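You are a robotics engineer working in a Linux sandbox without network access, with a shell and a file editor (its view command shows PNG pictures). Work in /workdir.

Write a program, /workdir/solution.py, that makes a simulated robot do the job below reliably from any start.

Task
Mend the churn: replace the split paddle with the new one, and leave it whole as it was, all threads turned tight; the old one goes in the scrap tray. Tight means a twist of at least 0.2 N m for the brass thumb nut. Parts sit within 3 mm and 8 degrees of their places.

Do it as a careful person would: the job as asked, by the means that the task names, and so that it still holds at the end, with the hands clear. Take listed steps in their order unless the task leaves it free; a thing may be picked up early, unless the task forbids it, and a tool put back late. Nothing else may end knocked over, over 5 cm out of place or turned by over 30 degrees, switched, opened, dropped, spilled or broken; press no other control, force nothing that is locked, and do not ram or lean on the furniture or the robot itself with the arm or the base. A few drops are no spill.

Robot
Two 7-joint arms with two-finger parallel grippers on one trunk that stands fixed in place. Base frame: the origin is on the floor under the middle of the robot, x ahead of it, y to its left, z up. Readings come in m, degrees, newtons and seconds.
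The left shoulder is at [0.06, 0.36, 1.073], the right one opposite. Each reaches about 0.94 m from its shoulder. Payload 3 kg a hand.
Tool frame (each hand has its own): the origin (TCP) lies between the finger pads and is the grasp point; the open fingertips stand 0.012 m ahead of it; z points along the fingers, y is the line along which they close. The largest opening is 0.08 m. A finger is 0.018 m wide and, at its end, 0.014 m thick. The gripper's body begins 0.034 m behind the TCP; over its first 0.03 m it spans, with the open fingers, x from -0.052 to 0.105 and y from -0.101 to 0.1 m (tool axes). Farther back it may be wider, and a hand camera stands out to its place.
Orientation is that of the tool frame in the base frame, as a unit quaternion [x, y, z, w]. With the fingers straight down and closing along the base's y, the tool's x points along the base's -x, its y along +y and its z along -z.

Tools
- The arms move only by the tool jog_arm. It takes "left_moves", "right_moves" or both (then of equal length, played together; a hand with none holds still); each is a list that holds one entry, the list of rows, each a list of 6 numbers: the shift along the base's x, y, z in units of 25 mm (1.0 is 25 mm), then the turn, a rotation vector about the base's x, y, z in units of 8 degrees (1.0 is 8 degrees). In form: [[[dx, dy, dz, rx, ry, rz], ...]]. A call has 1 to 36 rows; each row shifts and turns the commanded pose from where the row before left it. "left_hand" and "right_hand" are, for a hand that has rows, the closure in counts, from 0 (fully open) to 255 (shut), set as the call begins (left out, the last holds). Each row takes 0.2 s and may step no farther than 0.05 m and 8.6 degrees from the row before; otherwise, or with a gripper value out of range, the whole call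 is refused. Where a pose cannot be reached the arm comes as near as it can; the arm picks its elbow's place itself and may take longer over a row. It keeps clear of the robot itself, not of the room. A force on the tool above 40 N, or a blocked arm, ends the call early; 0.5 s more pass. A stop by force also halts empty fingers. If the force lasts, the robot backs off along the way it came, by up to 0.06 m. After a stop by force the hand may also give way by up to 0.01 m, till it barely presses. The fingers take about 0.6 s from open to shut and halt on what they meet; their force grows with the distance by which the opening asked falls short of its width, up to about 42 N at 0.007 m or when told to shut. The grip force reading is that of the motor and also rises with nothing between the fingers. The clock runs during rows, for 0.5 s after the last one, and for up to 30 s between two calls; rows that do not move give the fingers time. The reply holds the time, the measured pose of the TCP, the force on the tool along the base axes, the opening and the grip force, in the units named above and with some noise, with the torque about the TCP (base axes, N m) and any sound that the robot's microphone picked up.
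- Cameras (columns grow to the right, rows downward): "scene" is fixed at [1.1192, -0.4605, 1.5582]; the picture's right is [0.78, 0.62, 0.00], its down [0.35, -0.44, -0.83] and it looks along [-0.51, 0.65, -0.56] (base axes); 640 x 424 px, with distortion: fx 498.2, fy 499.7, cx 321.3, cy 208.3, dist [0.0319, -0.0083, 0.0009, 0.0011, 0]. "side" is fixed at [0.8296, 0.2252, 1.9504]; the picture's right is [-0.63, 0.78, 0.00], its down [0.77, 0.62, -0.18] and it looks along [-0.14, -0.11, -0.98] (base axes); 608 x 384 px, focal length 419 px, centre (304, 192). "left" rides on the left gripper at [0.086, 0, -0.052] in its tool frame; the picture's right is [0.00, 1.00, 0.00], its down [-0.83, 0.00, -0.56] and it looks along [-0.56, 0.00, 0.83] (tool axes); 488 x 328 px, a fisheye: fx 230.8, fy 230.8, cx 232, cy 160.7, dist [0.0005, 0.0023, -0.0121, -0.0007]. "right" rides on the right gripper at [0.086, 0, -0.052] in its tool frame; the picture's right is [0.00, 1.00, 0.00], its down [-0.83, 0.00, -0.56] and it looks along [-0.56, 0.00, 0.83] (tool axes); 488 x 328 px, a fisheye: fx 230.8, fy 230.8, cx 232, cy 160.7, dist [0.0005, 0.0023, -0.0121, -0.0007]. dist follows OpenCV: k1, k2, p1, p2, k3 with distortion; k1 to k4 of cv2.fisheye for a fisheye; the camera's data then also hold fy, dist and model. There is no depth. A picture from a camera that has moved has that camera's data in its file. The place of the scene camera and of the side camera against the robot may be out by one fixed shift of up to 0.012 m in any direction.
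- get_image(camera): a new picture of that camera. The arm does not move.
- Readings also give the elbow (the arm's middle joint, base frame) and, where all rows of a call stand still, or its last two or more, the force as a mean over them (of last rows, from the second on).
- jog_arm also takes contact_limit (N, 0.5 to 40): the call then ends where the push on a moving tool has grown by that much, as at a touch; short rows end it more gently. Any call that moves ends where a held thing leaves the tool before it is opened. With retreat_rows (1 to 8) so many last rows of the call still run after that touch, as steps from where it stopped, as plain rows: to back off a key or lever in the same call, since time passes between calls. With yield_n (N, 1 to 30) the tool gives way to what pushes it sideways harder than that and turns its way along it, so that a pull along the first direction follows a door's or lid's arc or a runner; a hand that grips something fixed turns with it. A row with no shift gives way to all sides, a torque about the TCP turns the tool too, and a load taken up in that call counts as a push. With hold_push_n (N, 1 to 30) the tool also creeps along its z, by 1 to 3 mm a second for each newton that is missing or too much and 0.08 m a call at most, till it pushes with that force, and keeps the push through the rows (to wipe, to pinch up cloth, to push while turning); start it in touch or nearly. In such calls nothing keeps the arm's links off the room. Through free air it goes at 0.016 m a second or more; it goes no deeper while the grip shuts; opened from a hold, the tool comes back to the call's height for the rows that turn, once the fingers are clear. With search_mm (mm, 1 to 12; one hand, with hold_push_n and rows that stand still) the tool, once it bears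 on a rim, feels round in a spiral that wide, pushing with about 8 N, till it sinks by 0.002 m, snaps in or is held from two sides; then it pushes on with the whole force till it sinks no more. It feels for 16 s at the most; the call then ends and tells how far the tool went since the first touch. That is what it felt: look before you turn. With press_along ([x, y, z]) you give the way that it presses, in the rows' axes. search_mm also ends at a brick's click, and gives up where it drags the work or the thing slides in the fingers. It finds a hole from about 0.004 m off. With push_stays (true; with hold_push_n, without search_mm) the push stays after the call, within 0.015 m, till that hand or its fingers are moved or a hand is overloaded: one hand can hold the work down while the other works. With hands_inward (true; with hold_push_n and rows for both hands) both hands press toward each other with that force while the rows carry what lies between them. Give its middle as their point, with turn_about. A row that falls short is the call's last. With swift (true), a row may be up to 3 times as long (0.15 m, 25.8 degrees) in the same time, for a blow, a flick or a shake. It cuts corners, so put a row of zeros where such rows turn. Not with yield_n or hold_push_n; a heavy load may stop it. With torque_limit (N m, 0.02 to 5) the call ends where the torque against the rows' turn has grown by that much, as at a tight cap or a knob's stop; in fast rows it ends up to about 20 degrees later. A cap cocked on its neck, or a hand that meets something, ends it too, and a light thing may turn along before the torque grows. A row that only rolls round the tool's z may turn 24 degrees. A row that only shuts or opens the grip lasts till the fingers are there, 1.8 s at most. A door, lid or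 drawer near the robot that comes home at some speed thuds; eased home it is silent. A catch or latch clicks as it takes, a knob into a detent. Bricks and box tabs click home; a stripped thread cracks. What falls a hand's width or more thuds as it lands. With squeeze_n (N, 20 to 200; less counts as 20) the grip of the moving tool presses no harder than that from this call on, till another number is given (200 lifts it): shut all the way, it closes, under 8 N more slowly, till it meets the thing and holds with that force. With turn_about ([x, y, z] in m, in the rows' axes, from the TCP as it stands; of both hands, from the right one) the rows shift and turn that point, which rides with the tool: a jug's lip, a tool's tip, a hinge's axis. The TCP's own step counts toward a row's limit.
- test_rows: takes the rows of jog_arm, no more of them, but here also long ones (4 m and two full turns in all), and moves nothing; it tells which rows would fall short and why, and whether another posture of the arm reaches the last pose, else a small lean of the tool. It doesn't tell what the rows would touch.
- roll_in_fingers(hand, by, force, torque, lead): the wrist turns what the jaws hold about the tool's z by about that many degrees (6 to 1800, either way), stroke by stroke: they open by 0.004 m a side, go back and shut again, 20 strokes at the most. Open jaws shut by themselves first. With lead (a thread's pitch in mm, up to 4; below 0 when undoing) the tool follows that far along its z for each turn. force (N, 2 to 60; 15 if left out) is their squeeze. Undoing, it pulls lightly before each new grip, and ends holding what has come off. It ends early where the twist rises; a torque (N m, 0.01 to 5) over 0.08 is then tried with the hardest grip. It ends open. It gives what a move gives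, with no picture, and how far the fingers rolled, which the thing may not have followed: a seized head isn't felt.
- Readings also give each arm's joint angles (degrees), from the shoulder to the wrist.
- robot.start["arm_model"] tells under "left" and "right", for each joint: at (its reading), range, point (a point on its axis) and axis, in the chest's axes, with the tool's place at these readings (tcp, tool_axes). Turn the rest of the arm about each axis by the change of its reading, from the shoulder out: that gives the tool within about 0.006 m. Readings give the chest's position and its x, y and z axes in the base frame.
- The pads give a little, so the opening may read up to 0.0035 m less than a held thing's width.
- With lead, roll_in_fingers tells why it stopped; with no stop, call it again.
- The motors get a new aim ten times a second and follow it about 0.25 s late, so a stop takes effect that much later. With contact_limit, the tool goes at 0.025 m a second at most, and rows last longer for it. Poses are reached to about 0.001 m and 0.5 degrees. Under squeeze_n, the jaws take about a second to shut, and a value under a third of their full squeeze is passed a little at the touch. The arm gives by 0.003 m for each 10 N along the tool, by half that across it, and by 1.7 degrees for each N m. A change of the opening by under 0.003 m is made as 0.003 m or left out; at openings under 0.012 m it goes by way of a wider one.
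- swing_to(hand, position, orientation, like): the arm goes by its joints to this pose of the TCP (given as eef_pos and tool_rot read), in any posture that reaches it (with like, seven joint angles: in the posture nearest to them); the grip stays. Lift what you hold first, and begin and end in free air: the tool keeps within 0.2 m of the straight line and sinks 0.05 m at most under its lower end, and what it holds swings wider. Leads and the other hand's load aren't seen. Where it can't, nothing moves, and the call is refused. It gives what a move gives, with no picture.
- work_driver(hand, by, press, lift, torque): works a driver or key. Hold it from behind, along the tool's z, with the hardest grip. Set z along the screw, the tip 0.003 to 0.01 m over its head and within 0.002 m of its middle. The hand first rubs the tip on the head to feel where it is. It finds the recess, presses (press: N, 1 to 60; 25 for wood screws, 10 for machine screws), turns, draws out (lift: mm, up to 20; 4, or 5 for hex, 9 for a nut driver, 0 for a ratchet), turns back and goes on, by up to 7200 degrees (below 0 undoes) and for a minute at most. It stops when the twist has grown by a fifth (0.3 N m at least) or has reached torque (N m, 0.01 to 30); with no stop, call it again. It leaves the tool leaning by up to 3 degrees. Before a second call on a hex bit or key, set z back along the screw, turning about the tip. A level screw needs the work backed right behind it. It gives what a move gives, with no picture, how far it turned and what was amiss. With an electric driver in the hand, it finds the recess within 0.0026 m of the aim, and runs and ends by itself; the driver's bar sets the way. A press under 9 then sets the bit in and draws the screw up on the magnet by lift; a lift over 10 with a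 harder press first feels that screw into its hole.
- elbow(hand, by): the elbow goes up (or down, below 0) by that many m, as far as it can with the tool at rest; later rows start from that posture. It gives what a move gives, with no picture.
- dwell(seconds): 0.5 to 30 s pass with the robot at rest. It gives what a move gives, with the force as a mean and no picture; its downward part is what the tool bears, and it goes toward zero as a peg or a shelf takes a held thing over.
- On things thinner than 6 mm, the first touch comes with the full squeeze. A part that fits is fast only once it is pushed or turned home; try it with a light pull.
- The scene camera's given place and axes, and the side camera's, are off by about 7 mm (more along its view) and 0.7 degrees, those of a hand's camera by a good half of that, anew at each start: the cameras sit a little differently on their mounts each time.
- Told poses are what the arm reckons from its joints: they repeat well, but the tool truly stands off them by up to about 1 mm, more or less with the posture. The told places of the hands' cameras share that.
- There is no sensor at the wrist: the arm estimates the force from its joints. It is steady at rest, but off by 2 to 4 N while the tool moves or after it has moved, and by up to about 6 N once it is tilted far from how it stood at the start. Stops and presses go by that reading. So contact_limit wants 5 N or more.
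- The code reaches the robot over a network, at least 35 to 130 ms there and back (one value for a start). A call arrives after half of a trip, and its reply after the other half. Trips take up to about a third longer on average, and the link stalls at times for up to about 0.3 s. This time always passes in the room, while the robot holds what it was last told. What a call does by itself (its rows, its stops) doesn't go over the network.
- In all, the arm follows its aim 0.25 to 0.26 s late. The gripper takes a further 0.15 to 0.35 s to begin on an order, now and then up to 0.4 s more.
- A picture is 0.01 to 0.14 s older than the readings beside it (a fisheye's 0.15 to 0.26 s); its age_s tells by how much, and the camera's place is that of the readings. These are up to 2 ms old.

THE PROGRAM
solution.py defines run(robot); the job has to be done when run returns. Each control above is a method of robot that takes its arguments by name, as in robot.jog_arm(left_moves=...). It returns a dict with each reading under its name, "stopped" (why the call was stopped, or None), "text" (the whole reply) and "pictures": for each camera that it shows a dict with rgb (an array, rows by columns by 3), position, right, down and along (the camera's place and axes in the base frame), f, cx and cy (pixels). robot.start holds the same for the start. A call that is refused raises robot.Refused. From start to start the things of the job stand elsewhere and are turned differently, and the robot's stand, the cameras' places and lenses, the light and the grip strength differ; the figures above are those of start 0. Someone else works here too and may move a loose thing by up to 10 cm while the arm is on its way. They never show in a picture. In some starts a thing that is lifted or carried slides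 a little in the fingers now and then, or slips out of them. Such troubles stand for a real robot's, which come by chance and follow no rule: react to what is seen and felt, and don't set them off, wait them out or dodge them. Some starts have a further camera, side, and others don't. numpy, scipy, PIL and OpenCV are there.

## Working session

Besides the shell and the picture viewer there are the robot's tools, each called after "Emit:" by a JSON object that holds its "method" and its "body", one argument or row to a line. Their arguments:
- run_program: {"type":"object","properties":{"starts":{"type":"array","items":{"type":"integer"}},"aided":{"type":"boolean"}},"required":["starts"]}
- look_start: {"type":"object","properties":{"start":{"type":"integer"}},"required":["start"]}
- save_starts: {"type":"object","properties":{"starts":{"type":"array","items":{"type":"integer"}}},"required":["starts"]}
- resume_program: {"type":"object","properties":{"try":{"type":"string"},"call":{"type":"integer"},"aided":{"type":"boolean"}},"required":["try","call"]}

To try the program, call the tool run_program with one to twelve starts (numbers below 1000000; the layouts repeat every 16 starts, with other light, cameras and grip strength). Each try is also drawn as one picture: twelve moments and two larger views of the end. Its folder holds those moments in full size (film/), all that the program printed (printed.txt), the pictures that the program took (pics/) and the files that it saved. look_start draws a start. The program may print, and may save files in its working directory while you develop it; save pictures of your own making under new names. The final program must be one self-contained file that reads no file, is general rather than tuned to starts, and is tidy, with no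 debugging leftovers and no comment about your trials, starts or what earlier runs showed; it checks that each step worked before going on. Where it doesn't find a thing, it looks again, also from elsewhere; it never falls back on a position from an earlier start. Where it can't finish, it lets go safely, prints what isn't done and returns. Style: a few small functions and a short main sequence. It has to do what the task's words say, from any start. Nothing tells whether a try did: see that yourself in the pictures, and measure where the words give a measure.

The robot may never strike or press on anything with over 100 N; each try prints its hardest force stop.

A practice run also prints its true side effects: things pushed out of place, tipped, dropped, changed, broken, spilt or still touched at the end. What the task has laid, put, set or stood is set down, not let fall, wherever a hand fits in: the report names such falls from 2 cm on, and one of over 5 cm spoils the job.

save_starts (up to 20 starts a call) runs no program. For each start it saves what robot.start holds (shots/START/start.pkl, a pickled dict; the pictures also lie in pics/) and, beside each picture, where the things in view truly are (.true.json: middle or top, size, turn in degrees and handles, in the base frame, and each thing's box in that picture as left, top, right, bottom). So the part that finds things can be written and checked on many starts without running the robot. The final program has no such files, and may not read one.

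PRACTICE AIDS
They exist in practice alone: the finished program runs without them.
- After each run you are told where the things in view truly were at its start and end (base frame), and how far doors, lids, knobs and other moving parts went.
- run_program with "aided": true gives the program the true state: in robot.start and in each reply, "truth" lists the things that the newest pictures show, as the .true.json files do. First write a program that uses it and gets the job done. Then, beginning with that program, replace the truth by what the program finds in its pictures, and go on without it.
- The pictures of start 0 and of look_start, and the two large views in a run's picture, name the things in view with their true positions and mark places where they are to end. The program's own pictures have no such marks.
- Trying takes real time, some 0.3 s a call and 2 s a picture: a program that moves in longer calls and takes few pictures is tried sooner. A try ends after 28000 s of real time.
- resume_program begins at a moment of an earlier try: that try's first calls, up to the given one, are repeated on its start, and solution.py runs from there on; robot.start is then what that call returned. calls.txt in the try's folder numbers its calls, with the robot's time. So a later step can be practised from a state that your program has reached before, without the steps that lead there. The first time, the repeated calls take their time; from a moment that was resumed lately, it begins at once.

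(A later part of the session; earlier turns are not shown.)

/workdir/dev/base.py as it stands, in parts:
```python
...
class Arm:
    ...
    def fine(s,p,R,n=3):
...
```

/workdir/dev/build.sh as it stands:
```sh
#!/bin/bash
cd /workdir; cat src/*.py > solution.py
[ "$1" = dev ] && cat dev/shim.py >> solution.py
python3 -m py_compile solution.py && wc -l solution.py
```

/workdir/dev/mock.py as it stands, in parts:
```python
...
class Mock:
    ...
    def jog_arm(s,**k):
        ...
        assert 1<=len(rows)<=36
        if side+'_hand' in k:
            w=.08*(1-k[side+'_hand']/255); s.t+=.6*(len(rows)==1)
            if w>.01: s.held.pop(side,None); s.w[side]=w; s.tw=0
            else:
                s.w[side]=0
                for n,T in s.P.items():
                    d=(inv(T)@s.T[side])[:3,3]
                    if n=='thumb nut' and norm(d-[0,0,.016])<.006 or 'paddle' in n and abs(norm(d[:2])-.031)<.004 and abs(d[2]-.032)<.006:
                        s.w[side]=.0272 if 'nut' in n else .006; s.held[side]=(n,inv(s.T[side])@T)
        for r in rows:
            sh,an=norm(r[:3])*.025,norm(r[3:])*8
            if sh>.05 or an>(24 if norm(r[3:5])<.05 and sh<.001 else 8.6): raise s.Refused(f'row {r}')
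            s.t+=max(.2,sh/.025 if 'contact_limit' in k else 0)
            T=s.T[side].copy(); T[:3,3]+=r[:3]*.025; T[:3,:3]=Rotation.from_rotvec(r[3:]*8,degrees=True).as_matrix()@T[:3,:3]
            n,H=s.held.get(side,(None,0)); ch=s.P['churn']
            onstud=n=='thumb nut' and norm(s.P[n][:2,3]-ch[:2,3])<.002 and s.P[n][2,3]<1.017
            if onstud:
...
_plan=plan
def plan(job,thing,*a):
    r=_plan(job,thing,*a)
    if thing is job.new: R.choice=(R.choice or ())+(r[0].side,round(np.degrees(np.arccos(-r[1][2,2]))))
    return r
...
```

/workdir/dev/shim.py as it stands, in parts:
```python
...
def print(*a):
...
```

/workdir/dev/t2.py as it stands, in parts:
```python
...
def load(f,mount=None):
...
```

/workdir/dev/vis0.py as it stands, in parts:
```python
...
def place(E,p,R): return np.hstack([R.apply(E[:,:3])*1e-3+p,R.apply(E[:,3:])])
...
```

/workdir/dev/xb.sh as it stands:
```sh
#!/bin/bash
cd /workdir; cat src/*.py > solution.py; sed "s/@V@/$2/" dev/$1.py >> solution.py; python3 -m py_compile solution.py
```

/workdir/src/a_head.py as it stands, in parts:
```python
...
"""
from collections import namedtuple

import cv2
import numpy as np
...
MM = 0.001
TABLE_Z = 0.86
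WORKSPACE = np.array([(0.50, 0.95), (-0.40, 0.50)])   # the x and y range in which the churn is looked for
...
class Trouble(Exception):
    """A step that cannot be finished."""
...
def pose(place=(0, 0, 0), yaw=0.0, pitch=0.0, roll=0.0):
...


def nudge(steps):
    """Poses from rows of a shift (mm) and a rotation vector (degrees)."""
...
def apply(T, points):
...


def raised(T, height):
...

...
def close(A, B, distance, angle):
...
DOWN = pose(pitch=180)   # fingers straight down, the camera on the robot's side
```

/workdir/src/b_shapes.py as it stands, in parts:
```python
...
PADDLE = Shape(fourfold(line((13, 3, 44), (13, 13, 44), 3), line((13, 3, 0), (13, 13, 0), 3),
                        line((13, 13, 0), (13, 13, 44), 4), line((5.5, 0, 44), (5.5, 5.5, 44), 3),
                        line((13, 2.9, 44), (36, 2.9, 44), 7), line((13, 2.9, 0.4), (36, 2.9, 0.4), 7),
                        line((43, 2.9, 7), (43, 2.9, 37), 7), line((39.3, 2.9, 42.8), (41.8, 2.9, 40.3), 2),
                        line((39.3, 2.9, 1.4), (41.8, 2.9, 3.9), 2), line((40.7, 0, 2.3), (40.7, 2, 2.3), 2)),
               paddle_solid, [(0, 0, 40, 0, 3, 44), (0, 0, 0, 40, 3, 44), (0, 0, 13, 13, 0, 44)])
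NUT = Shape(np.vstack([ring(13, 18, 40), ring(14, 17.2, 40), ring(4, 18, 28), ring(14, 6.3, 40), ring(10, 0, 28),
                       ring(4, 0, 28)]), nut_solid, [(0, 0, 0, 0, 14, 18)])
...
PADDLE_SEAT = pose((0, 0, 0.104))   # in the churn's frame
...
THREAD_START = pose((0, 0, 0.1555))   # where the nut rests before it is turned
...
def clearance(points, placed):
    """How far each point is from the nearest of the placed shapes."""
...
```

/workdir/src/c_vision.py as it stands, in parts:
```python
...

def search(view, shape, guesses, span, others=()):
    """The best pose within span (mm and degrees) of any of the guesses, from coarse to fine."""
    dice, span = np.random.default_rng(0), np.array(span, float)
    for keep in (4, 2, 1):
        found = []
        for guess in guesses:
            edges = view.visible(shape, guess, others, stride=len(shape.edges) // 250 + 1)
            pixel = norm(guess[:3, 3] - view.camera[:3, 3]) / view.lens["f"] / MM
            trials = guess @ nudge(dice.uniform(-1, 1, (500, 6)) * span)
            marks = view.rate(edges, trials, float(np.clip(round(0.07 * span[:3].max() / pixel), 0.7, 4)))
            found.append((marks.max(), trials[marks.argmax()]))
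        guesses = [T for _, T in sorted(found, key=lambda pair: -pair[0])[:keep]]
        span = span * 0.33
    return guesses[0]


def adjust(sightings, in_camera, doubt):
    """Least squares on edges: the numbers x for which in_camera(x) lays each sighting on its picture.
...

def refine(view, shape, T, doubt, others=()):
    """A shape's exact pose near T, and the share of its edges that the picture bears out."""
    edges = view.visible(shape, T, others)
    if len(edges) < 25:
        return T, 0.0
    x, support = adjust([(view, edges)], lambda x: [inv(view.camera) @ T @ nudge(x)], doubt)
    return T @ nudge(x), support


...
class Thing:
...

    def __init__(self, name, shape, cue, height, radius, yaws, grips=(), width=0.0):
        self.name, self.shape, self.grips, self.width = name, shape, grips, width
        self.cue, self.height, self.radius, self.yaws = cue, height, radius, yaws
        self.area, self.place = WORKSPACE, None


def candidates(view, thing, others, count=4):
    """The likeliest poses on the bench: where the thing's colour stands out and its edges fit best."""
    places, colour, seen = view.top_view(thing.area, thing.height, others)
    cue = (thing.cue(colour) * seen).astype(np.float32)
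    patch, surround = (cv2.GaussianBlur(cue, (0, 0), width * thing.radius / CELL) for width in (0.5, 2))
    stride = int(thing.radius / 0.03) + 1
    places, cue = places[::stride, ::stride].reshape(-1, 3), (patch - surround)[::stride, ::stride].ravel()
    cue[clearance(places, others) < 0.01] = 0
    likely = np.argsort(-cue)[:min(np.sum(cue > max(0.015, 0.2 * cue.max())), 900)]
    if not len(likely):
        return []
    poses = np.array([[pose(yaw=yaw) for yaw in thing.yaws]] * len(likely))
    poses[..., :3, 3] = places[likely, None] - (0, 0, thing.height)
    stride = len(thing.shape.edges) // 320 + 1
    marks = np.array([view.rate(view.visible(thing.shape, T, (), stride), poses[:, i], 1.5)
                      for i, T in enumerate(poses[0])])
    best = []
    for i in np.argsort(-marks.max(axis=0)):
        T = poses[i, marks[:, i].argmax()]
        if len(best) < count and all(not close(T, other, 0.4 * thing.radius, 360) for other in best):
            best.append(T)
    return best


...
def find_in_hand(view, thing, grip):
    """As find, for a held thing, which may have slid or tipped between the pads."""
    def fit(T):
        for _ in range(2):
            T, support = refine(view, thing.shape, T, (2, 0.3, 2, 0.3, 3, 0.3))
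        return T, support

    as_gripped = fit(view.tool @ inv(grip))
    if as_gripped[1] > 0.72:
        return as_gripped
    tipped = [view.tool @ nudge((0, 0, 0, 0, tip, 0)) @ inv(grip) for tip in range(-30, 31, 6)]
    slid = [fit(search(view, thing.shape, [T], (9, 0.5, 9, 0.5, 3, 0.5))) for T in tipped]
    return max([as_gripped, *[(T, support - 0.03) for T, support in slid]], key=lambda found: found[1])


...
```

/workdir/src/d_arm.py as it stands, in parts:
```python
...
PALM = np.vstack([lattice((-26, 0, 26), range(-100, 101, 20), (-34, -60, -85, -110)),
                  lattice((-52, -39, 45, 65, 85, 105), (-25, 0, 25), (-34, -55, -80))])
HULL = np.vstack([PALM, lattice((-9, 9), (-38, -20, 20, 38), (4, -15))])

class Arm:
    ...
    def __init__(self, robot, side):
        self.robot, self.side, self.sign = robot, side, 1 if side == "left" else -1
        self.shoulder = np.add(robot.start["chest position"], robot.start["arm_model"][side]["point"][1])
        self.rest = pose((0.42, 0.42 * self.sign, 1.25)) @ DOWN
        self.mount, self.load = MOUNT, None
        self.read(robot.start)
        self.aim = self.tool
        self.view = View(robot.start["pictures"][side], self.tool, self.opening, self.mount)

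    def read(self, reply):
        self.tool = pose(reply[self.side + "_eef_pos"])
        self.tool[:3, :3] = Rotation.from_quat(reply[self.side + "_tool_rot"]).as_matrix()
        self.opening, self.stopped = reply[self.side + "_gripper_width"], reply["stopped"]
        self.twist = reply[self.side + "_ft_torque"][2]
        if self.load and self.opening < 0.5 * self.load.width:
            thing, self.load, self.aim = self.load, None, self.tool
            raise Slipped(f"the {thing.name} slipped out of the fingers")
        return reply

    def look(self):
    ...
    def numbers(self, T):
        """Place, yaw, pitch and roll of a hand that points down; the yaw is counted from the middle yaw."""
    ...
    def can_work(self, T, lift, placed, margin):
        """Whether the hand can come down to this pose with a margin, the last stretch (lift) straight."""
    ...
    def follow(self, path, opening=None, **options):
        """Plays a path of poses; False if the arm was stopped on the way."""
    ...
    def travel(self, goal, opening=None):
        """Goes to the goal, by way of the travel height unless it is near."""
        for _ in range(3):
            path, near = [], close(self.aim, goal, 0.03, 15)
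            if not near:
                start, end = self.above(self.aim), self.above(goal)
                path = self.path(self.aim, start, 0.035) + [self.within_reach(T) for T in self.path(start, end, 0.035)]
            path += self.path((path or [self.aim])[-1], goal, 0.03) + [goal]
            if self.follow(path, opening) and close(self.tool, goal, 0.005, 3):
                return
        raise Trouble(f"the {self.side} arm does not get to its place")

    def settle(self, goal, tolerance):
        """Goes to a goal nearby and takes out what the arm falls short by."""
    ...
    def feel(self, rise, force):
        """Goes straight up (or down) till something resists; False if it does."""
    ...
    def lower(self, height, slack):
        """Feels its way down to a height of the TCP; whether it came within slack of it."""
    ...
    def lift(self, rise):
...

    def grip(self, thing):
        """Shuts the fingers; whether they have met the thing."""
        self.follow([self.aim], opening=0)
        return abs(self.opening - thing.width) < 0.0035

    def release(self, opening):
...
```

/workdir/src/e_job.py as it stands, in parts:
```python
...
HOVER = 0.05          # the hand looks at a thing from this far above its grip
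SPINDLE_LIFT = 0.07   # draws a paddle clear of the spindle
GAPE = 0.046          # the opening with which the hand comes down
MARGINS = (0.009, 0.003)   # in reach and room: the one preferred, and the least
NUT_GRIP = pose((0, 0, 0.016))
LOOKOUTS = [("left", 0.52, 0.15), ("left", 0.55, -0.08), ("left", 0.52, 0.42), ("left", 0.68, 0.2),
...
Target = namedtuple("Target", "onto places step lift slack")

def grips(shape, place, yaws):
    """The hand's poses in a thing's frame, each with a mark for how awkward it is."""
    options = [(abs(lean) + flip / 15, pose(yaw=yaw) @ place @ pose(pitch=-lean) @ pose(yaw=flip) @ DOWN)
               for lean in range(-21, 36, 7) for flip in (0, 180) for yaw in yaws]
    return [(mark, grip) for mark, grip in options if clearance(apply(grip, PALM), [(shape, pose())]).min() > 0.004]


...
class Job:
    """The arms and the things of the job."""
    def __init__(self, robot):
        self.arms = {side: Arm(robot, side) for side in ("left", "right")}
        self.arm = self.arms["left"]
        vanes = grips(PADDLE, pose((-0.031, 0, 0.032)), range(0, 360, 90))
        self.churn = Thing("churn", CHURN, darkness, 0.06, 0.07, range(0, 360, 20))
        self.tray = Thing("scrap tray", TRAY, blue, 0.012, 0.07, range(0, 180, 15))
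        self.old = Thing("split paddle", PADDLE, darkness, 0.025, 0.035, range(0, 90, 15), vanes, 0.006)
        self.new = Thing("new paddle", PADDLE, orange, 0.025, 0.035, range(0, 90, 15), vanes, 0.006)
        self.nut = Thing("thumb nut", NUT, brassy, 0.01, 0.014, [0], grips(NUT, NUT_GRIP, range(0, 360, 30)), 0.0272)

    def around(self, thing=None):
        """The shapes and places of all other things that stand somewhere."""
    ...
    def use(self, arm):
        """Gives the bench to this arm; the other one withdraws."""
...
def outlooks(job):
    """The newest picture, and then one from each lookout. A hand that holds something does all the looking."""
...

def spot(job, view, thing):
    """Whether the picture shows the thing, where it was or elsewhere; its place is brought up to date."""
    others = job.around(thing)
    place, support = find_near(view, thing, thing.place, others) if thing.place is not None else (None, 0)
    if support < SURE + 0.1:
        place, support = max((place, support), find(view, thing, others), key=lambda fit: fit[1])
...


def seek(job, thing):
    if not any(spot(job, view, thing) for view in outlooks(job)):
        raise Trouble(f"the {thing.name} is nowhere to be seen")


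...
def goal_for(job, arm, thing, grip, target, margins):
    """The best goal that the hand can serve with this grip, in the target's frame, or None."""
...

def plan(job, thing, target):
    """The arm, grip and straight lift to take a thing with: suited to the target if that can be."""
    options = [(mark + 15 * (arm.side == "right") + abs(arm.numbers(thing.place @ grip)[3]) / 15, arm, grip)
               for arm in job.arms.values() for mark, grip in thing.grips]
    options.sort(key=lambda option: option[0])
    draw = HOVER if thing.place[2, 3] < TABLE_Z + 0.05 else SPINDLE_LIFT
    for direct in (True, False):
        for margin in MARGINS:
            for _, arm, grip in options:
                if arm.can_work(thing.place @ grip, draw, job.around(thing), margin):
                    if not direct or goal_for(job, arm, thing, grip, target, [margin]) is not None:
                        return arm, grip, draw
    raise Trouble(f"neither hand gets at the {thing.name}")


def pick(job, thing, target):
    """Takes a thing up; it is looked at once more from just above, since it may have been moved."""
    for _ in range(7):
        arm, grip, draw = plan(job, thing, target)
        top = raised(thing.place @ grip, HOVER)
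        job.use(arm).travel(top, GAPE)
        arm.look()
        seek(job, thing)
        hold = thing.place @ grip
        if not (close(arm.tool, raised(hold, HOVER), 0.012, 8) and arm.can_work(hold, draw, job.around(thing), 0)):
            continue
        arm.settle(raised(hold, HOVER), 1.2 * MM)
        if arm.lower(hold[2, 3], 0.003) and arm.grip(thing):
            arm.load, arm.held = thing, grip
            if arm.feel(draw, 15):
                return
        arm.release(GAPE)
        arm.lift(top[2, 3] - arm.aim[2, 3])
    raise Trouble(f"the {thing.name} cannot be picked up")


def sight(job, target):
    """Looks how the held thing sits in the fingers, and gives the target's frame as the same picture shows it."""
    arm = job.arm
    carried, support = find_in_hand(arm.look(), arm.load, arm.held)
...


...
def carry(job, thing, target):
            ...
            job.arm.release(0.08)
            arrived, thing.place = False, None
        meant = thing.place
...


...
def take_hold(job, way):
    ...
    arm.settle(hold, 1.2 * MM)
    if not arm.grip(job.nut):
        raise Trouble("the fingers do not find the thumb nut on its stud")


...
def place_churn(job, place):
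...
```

```bash
cd /workdir
cat > dev/p3.py <<'EOF'
import sys
exec(open('dev/mock.py').read().split("N=int")[0])
def hub(leans): return [(abs(l)+f/15,pose(yaw=y)@pose((0,0,.035))@pose(pitch=-l)@pose(yaw=f)@DOWN) for l in leans for f in(0,180) for y in(45,135,225,315)]
rng=np.random.default_rng(1)
for name,leans in(('14',(-14,-7,0,7,14)),('21',range(-21,22,7)),('28',range(-21,29,7))):
  for moved in(0,1):
    res=[]
    for i in range(16 if not moved else 64):
        R=Mock(i%16,np.random.default_rng(i) if moved else None); job=Job(R)
        place_churn(job,R.P['churn']); job.old.place=job.nut.place=None; job.tray.place=R.P['scrap tray']; job.new.place=R.P['new paddle']
        job.new.grips=[(m,g) for m,g in hub(leans) if clearance(apply(g,PALM),[(PADDLE,pose())]).min()>.004]
        tg=Target(job.churn,[PADDLE_SEAT],90,SPINDLE_LIFT,.0025)
        try:
            arm,g,_=_plan(job,job.new,tg); d=goal_for(job,arm,job.new,g,tg,MARGINS) is not None
            res.append(arm.side[0]+str(round(np.degrees(np.arccos(-g[2,2]))))+('' if d else '*'))
        except Trouble: res.append('--')
    print(name,moved,' '.join(res))
EOF
time python3 dev/p3.py
```

```text
14 0 r7 l7 r0 l7 r0 r0 r14 l14 l0 -- l14 r7 r14 r0 l14 r0
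14 1 r7 -- r0 -- r14 l14 l7 l14 l7 -- r7 -- r14 r0 r0 r0 l14 r0* r7 -- r0 l7 l7 r7 l7 -- l0 r7 l0 r7 l7 r0 r14 l7 r7 l7 r7 l0 l7 l0 l0 -- r7 r7 l0 l0 r0 r0 r7 l0 r0 -- r0 r0 l7 r7 l0 r7 l0 r7 l0 r0 l0 r0
21 0 r7 l7 l21 l7 r0 r0 l21 l14 l0 r21 l14 r7 r21 r0 l14 r0
21 1 l21 -- r0 -- r14 l14 l7 l14 l7 -- r7 r21 l21 r0 r0 r0 l14 r0* r7 -- r0 l7 l7 r7 l7 -- l0 r7 l0 r7 l7 r0 r14 l7 r7 l7 r7 l0 l7 l0 l0 -- r7 r7 l0 l0 r0 r0 r7 l0 r0 -- r0 r0 l7 r7 l0 r7 l0 l21 l0 r0 l0 r0
28 0 r7 l7 l21 l7 r0 r0 l21 l14 l0 r21 l14 r7 r21 r0 l14 r0
28 1 l21 -- r0 -- r14 l14 l7 l14 l7 r28 r7 r21 l21 r0 r0 r0 l14 r0* r7 -- r0 l7 l7 r7 l7 -- l0 r7 l0 r7 l7 r0 r14 l7 r7 l7 r7 l0 l7 l0 l0 r28 r7 r7 l0 l0 r0 r0 r7 l0 r0 -- r0 r0 l7 r7 l0 r7 l0 l21 l0 r0 l0 r0
real	0m22.285s
user	0m22.299s
sys	0m0.099s
```

```bash
cd /workdir && grep -v "truth\|  |" runs/016_start21/log.txt | tail -22 | cut -c1-330
```

```text
      find split paddle: [788.2, 126.1, 860.6, 35.8, 0.0, 0.0] support 0.45 cpu 0.7
#116 t228.7 L jog_ n18 d[-30.0,500.0,0.0,0.0,0.0,0.0] {'left_hand': 0} -> [519.0,417.1,1222.7,0.0,-0.2,0.0] F[-0.4,-0.7,-3.6] T[0.15,0.08,0.12] w0.08 g0.0 q7 6.3 
#117 t228.7 L get_ n0 d[0.0,0.0,0.0,0.0,0.0,0.0] {'camera': 'left'} -> [519.0,417.1,1222.7,0.0,-0.2,0.0] F[-0.4,-0.7,-3.6] T[0.15,0.08,0.12] w0.08 g0.0 q7 6.3 
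      find_near split paddle: [798.6, -119.6, 860.1, 39.8, 0.0, 0.0] support 0.54 cpu 0.1
      find split paddle: [774.7, -94.2, 860.2, 8.2, 0.0, 0.0] support 0.54 cpu 0.7
#118 t232.4 L jog_ n11 d[160.0,-220.0,0.0,0.0,0.0,0.0] {'left_hand': 0} -> [679.1,196.6,1223.1,0.0,-0.2,0.0] F[-0.2,-0.7,-1.5] T[0.13,0.12,0.0] w0.08 g0.1 q7 7.7 
#119 t232.4 L get_ n0 d[0.0,0.0,0.0,0.0,0.0,0.0] {'camera': 'left'} -> [679.1,196.6,1223.1,0.0,-0.2,0.0] F[-0.2,-0.7,-1.5] T[0.13,0.12,0.0] w0.08 g0.1 q7 7.7 
      find_near split paddle: [787.7, -115.2, 859.5, 32.9, 0.0, 0.0] support 0.04 cpu 0.1
      find split paddle: [633.0, 80.2, 859.2, -1.8, 0.0, 0.0] support 0.28 cpu 0.7
#120 t236.5 L jog_ n13 d[-260.0,220.0,30.0,0.0,0.0,0.0] {} -> [418.7,417.1,1252.7,0.0,-0.2,0.0] F[0.0,-0.3,-2.4] T[0.13,0.01,0.26] w0.08 g0.0 q7 14.5 
#121 t239.3 R jog_ n9 d[100.0,170.0,-30.0,0.0,0.0,0.0] {'right_hand': 0} -> [520.3,-249.6,1219.3,0.1,0.1,0.1] F[1.0,2.0,0.4] T[-0.13,0.2,-0.03] w0.08 g0.1 q7 13.3 
#122 t239.3 R get_ n0 d[0.0,0.0,0.0,0.0,0.0,0.0] {'camera': 'right'} -> [520.3,-249.6,1219.3,0.1,0.1,0.1] F[1.0,2.0,0.4] T[-0.13,0.2,-0.03] w0.08 g0.1 q7 13.3 
      find_near split paddle: [788.1, -120.7, 860.1, 39.1, 0.0, 0.0] support 0.01 cpu 0.1
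      find split paddle: [764.1, 151.0, 859.8, 53.2, 0.0, 0.0] support 0.57 cpu 0.7
#123 t242.5 R jog_ n9 d[-100.0,-170.0,30.0,0.0,0.0,0.0] {} -> [419.2,-420.1,1249.3,0.1,-0.0,0.1] F[0.0,0.4,0.8] T[0.03,0.02,-0.07] w0.08 g0.0 q7 -2.5 
#124 t248.4 L jog_ n24 d[362.7,-244.2,-308.2,0.0,0.0,-126.8] {'left_hand': 108} -> [781.4,172.1,945.1,-126.8,0.0,-0.3] F[-1.1,-0.1,-0.9] T[0.07,0.07,0.01] w0.0461 g0.2 q7 -127.3 
#125 t249.4 L jog_ n2 d[0.0,0.0,0.0,0.0,0.0,0.0] {'left_hand': 108} -> [781.4,172.1,945.2,-126.8,0.0,-0.3] F[-1.1,-0.1,-0.9] T[0.06,0.07,0.01] w0.0461 g0.0 q7 -127.3 
#126 t250.4 L jog_ n2 d[0.0,0.0,0.0,0.0,0.0,0.0] {'left_hand': 108} -> [781.4,172.1,945.2,-126.8,0.0,-0.3] F[-1.1,-0.1,-0.8] T[0.07,0.07,0.01] w0.0461 g0.1 q7 -127.3 
>>> Stopped: the left arm does not get to its place. Not done: scrap old paddle, fit new paddle, seat nut, tighten nut
#127 t251.1 L jog_ n1 d[0.0,0.0,0.0,0.0,0.0,0.0] {'left_hand': 108} -> [781.4,172.1,945.2,-126.8,0.0,-0.3] F[-1.1,-0.1,-0.9] T[0.08,0.07,0.0] w0.0461 g0.2 q7 -127.3 
#128 t252.1 L jog_ n2 d[0.0,0.0,20.0,0.0,-0.0,0.0] {} -> [781.3,172.3,965.5,-126.8,0.0,-0.3] F[-0.1,-1.5,-2.6] T[0.29,0.16,-0.04] w0.0461 g0.1 q7 -126.7 
#129 t257.2 L jog_ n23 d[-362.7,244.2,288.2,-0.0,0.0,126.8] {} -> [418.9,416.9,1252.9,-0.3,-0.0,-0.2] F[-0.5,-0.3,-1.4] T[0.17,0.02,0.1] w0.0461 g0.1 q7 15.3 
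```

```bash
cd /workdir && python3 - <<'EOF'
def sub(f,a,b,n=1):
    s=open(f).read(); assert s.count(a)>=1,(f,a); 
    if n==1: assert s.count(a)==1,(f,a,s.count(a))
    open(f,'w').write(s.replace(a,b))
V,A,J='src/c_vision.py','src/d_arm.py','src/e_job.py'
# vision: free numbers in any frame
sub(V,'''def search(view, shape, guesses, span, others=()):
    """The best pose within span (mm and degrees) of any of the guesses, from coarse to fine."""''',
'''def search(view, shape, guesses, span, others=(), pivot=pose()):
    """The best pose within span (mm and degrees, at the pivot) of any of the guesses, from coarse to fine."""''')
sub(V,"trials = guess @ nudge(dice.uniform(-1, 1, (500, 6)) * span)","trials = guess @ pivot @ nudge(dice.uniform(-1, 1, (500, 6)) * span) @ inv(pivot)")
sub(V,'''def refine(view, shape, T, doubt, others=()):''','''def refine(view, shape, T, doubt, others=(), pivot=pose()):''')
sub(V,'''    x, support = adjust([(view, edges)], lambda x: [inv(view.camera) @ T @ nudge(x)], doubt)
    return T @ nudge(x), support''','''    x, support = adjust([(view, edges)], lambda x: [inv(view.camera) @ T @ pivot @ nudge(x) @ inv(pivot)], doubt)
    return T @ pivot @ nudge(x) @ inv(pivot), support''')
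sub(V,"T, support = refine(view, thing.shape, T, (2, 0.3, 2, 0.3, 3, 0.3))","T, support = refine(view, thing.shape, T, (2, 0.4, 2, 0.5, 3, 2), pivot=grip)")
sub(V,"slid = [fit(search(view, thing.shape, [T], (9, 0.5, 9, 0.5, 3, 0.5))) for T in tipped]","slid = [fit(search(view, thing.shape, [T], (9, 0.5, 9, 0.5, 3, 4), pivot=grip)) for T in tipped]")
sub(V,'''    def __init__(self, name, shape, cue, height, radius, yaws, grips=(), width=0.0):
        self.name, self.shape, self.grips, self.width = name, shape, grips, width''','''    def __init__(self, name, shape, cue, height, radius, yaws, grips=(), seat=None):
        self.name, self.shape, self.grips, self.seat = name, shape, grips, seat''')
sub(V,"self.area, self.place = WORKSPACE, None","self.area, self.place, self.refuted = WORKSPACE, None, []")
sub(V,"cue[clearance(places, others) < 0.01] = 0","cue[clearance(places, [*others, *[(thing.shape, T) for T in thing.refuted]]) < 0.01] = 0")
# arm
sub(A,"(-38, -20, 20, 38)","(-41, -24, 24, 41)")
sub(A,'''        if self.load and self.opening < 0.5 * self.load.width:''','''        if self.load and (self.opening < 0.003 or "left the tool" in (self.stopped or "")):''')
sub(A,'''                return
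        raise Trouble(f"the {self.side} arm does not''','''                return
            self.aim = self.tool
        raise Trouble(f"the {self.side} arm does not''')
sub(A,'''    def grip(self, thing):
        """Shuts the fingers; whether they have met the thing."""
        self.follow([self.aim], opening=0)
        return abs(self.opening - thing.width) < 0.0035''','''    def grip(self, width):
        """Shuts the fingers; whether they have met something of this width."""
        self.follow([self.aim], opening=0)
        return abs(self.opening - width) < 0.0035''')
# job
sub(J,"GAPE = 0.046 ","GAPE = 0.054 ")
sub(J,'NUT_GRIP = pose((0, 0, 0.016))','NUT_GRIP, NUT_WIDTH = pose((0, 0, 0.016)), 0.0272')
sub(J,'''def grips(shape, place, yaws):
    """The hand's poses in a thing's frame, each with a mark for how awkward it is."""
    options = [(abs(lean) + flip / 15, pose(yaw=yaw) @ place @ pose(pitch=-lean) @ pose(yaw=flip) @ DOWN)
               for lean in range(-21, 36, 7) for flip in (0, 180) for yaw in yaws]
    return [(mark, grip) for mark, grip in options if clearance(apply(grip, PALM), [(shape, pose())]).min() > 0.004]
''','''# The hand's pose in a thing's frame, the width between the pads, and how awkward the grip is.
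Grip = namedtuple("Grip", "pose width mark")


def grips(shape, place, width, yaws, leans, mark=0):
    options = [Grip(pose(yaw=yaw) @ place @ pose(pitch=-lean) @ pose(yaw=flip) @ DOWN, width, mark + abs(lean) + flip / 15)
               for lean in leans for flip in (0, 180) for yaw in yaws]
    return [grip for grip in options if clearance(apply(grip.pose, PALM), [(shape, pose())]).min() > 0.004]


# A paddle is best held in balance, across the corners of its hub; a vane serves where that is out of reach.
HUB_GRIPS = grips(PADDLE, pose((0, 0, 0.035)), 0.0368, range(45, 360, 90), range(-21, 22, 7))
VANE_GRIPS = grips(PADDLE, pose((-0.031, 0, 0.032)), 0.006, range(0, 360, 90), range(-21, 36, 7), mark=100)
NUT_GRIPS = grips(NUT, NUT_GRIP, NUT_WIDTH, range(0, 360, 30), range(-21, 36, 7))
''')
sub(J,'''        vanes = grips(PADDLE, pose((-0.031, 0, 0.032)), range(0, 360, 90))
''','''        paddle = 0.025, 0.035, range(0, 90, 15), HUB_GRIPS + VANE_GRIPS, PADDLE_SEAT
''')
sub(J,"darkness, 0.025, 0.035, range(0, 90, 15), vanes, 0.006)","darkness, *paddle)")
sub(J,"orange, 0.025, 0.035, range(0, 90, 15), vanes, 0.006)","orange, *paddle)")
sub(J,"[0], grips(NUT, NUT_GRIP, range(0, 360, 30)), 0.0272)","[0], NUT_GRIPS, THREAD_START)")
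s=open(J).read()
a=s.index("def plan("); b=s.index("def sight(")
s=s[:a]+'''def plan(job, thing, target):
    """The arm, grip and straight lift to take a thing with: suited to the target if that can be."""
    draw = HOVER if thing.place[2, 3] < TABLE_Z + 0.05 else SPINDLE_LIFT

    def awkwardness(option):
        arm, grip, margin, direct = option
        yaw = arm.numbers(thing.place @ grip.pose)[3]
        return grip.mark + 10 * (arm.side == "right") + abs(yaw) / 15 + 25 * (margin < MARGINS[0]) + 50 * (not direct)

    for arm, grip, margin, direct in sorted(product(job.arms.values(), thing.grips, MARGINS, (True, False)), key=awkwardness):
        if arm.can_work(thing.place @ grip.pose, draw, job.around(thing), margin):
            if not direct or goal_for(job, arm, thing, grip.pose, target, [margin]) is not None:
                return arm, grip, draw
    raise Trouble(f"neither hand gets at the {thing.name}")


def pick(job, thing, target):
    """Takes a thing up; it is looked at once more from just above, since it may have been moved."""
    for _ in range(7):
        arm, grip, draw = plan(job, thing, target)
        top = raised(thing.place @ grip.pose, HOVER)
        job.use(arm).travel(top, GAPE)
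        if not spot(job, arm.look(), thing):
            thing.refuted.append(thing.place)
            seek(job, thing)
        hold = thing.place @ grip.pose
        if not (close(arm.tool, raised(hold, HOVER), 0.012, 8) and arm.can_work(hold, draw, job.around(thing), 0)):
            continue
        arm.settle(raised(hold, HOVER), 1.2 * MM)
        if arm.lower(hold[2, 3], 0.003) and arm.grip(grip.width):
            arm.load, arm.held = thing, grip.pose
            if arm.feel(draw, 15):
                return
        arm.release(GAPE)
        arm.lift(top[2, 3] - arm.aim[2, 3])
    raise Trouble(f"the {thing.name} cannot be picked up")


'''+s[b:]
s=s.replace("arrived, thing.place = False, None","arrived, thing.place = False, job.churn.place @ thing.seat")
s=s.replace("arm.grip(job.nut)","arm.grip(NUT_WIDTH)")
open(J,'w').write(s)
sub('src/a_head.py',"from collections import namedtuple\n","from collections import namedtuple\nfrom itertools import product\n")
M='dev/mock.py'
sub(M,"""if n=='thumb nut' and norm(d-[0,0,.016])<.006 or 'paddle' in n and abs(norm(d[:2])-.031)<.004 and abs(d[2]-.032)<.006:
                        s.w[side]=.0272 if 'nut' in n else .006;""","""if n=='thumb nut' and norm(d-[0,0,.016])<.006 or 'paddle' in n and (abs(norm(d[:2])-.031)<.004 or norm(d[:2])<.004) and abs(d[2]-.032)<.006:
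                        s.w[side]=.0272 if 'nut' in n else .006 if norm(d[:2])>.02 else .0368;""")
sub(M,"round(np.degrees(np.arccos(-r[1][2,2])))","round(np.degrees(np.arccos(-r[1].pose[2,2]))),r[1].width")
EOF
python3 dev/mock.py 16 2>&1 | grep -v "mended\|is home" | cut -c1-170; python3 dev/mock.py 48 r 2>&1 | grep -v "mended\|is home" | cut -c1-170 | awk '{print}' | grep -v "('[a-z]*', [0-9]*, 0.0368) t"
```

```text
0 churn [0.73 0.05] rel [ 0.04  -0.152] ('right', 7, 0.0368) t 292 calls 126 pics 14 room 0.012 cpu 1.3 []
1 churn [0.73 0.15] rel [ 0.025 -0.125] ('left', 7, 0.0368) t 275 calls 124 pics 14 room 0.010 cpu 1.1 []
2 churn [0.68 0.05] rel [ 0.053 -0.166] ('right', 0, 0.0368) t 286 calls 126 pics 14 room 0.012 cpu 1.3 []
3 churn [0.68 0.15] rel [ 0.133 -0.099] ('left', 7, 0.0368) t 280 calls 124 pics 14 room 0.012 cpu 1.5 []
4 churn [0.68 0.05] rel [ 0.122 -0.23 ] ('right', 0, 0.0368) t 285 calls 126 pics 14 room 0.012 cpu 1.5 []
5 churn [0.68 0.05] rel [-0.01  -0.131] ('right', 0, 0.0368) t 285 calls 126 pics 14 room 0.012 cpu 1.5 []
6 churn [0.68 0.15] rel [ 0.067 -0.277] ('left', 21, 0.0368) t 273 calls 124 pics 14 room 0.012 cpu 1.2 []
7 churn [0.68 0.1 ] rel [ 0.082 -0.195] ('left', 14, 0.0368) t 274 calls 124 pics 14 room 0.012 cpu 1.2 []
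8 churn [0.63 0.2 ] rel [ 0.145 -0.065] ('left', 0, 0.0368) t 281 calls 125 pics 14 room 0.012 cpu 1.3 []
9 churn [0.68 0.05] rel [ 0.171 -0.08 ] ('right', 21, 0.0368) t 285 calls 126 pics 14 room 0.012 cpu 1.4 []
10 churn [0.68 0.1 ] rel [ 0.031 -0.248] ('right', 7, 0.0368) t 289 calls 126 pics 14 room 0.012 cpu 1.4 []
11 churn [0.68 0.1 ] rel [ 0.141 -0.194] ('right', 7, 0.0368) t 287 calls 126 pics 14 room 0.012 cpu 1.3 []
12 churn [0.63 0.2 ] rel [ 0.02  -0.113] ('right', 21, 0.0368) t 287 calls 126 pics 14 room 0.012 cpu 1.3 []
13 churn [0.68 0.05] rel [ 0.075 -0.136] ('right', 0, 0.0368) t 287 calls 126 pics 14 room 0.012 cpu 1.3 []
14 churn [0.68 0.05] rel [-0.023 -0.268] ('right', 0, 0.0368) t 287 calls 126 pics 14 room 0.011 cpu 1.3 []
15 churn [0.68 0.05] rel [ 0.055 -0.297] ('right', 0, 0.0368) t 283 calls 126 pics 14 room 0.012 cpu 1.2 []
3 churn [0.68 0.15] rel [ 0.213 -0.134] ('right', 28, 0.006) t 284 calls 126 pics 14 room 0.012 cpu 1.4 []
9 churn [0.68 0.05] rel [ 0.206 -0.109] ('right', 21, 0.006) t 285 calls 126 pics 14 room 0.012 cpu 1.4 []
17 churn [0.73 0.15] rel [ 0.06  -0.141] ('right', 21, 0.006) t 287 calls 126 pics 14 room 0.012 cpu 1.5 []
19 churn [0.68 0.15] rel [ 0.197 -0.174] ('right', 21, 0.006) t 284 calls 126 pics 14 room 0.012 cpu 1.4 []
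35 churn [0.68 0.15] rel [ 0.188 -0.096] ('left', 28, 0.006) t 273 calls 124 pics 14 room 0.012 cpu 1.4 []
41 churn [0.68 0.05] rel [ 0.219 -0.125] ('right', 21, 0.006) t 285 calls 126 pics 14 room 0.012 cpu 1.4 []
```

```bash
cd /workdir && python3 - <<'EOF'
def sub(f,a,b,n=1):
    s=open(f).read(); assert s.count(a)==1,(f,a,s.count(a))
    open(f,'w').write(s.replace(a,b))
V,A,J='src/c_vision.py','src/d_arm.py','src/e_job.py'
sub(V,"self.area, self.place, self.refuted = WORKSPACE, None, []","self.area, self.place = WORKSPACE, None")
sub(V,"cue[clearance(places, [*others, *[(thing.shape, T) for T in thing.refuted]]) < 0.01] = 0","cue[clearance(places, others) < 0.01] = 0")
sub(J,'''def spot(job, view, thing):
    """Whether the picture shows the thing, where it was or elsewhere; its place is brought up to date."""
    others = job.around(thing)
''','''def spot(job, view, thing, refuted=()):
    """Whether the picture shows the thing, where it was or elsewhere; its place is brought up to date."""
    others = job.around(thing) + [(thing.shape, T) for T in refuted]
''')
sub(J,'''def seek(job, thing):
    if not any(spot(job, view, thing) for view in outlooks(job)):''','''def seek(job, thing, refuted=()):
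    if not any(spot(job, view, thing, refuted) for view in outlooks(job)):''')
sub(J,'''    for _ in range(7):
        arm, grip, draw = plan(job, thing, target)
''','''    refuted = []
    for _ in range(7):
        arm, grip, draw = plan(job, thing, target)
''')
sub(J,'''            thing.refuted.append(thing.place)
            seek(job, thing)
''','''            if draw == HOVER:
                refuted, thing.place = [*refuted, thing.place], None
            seek(job, thing, refuted)
''')
EOF
dev/build.sh dev
```

```text
1093 solution.py
```

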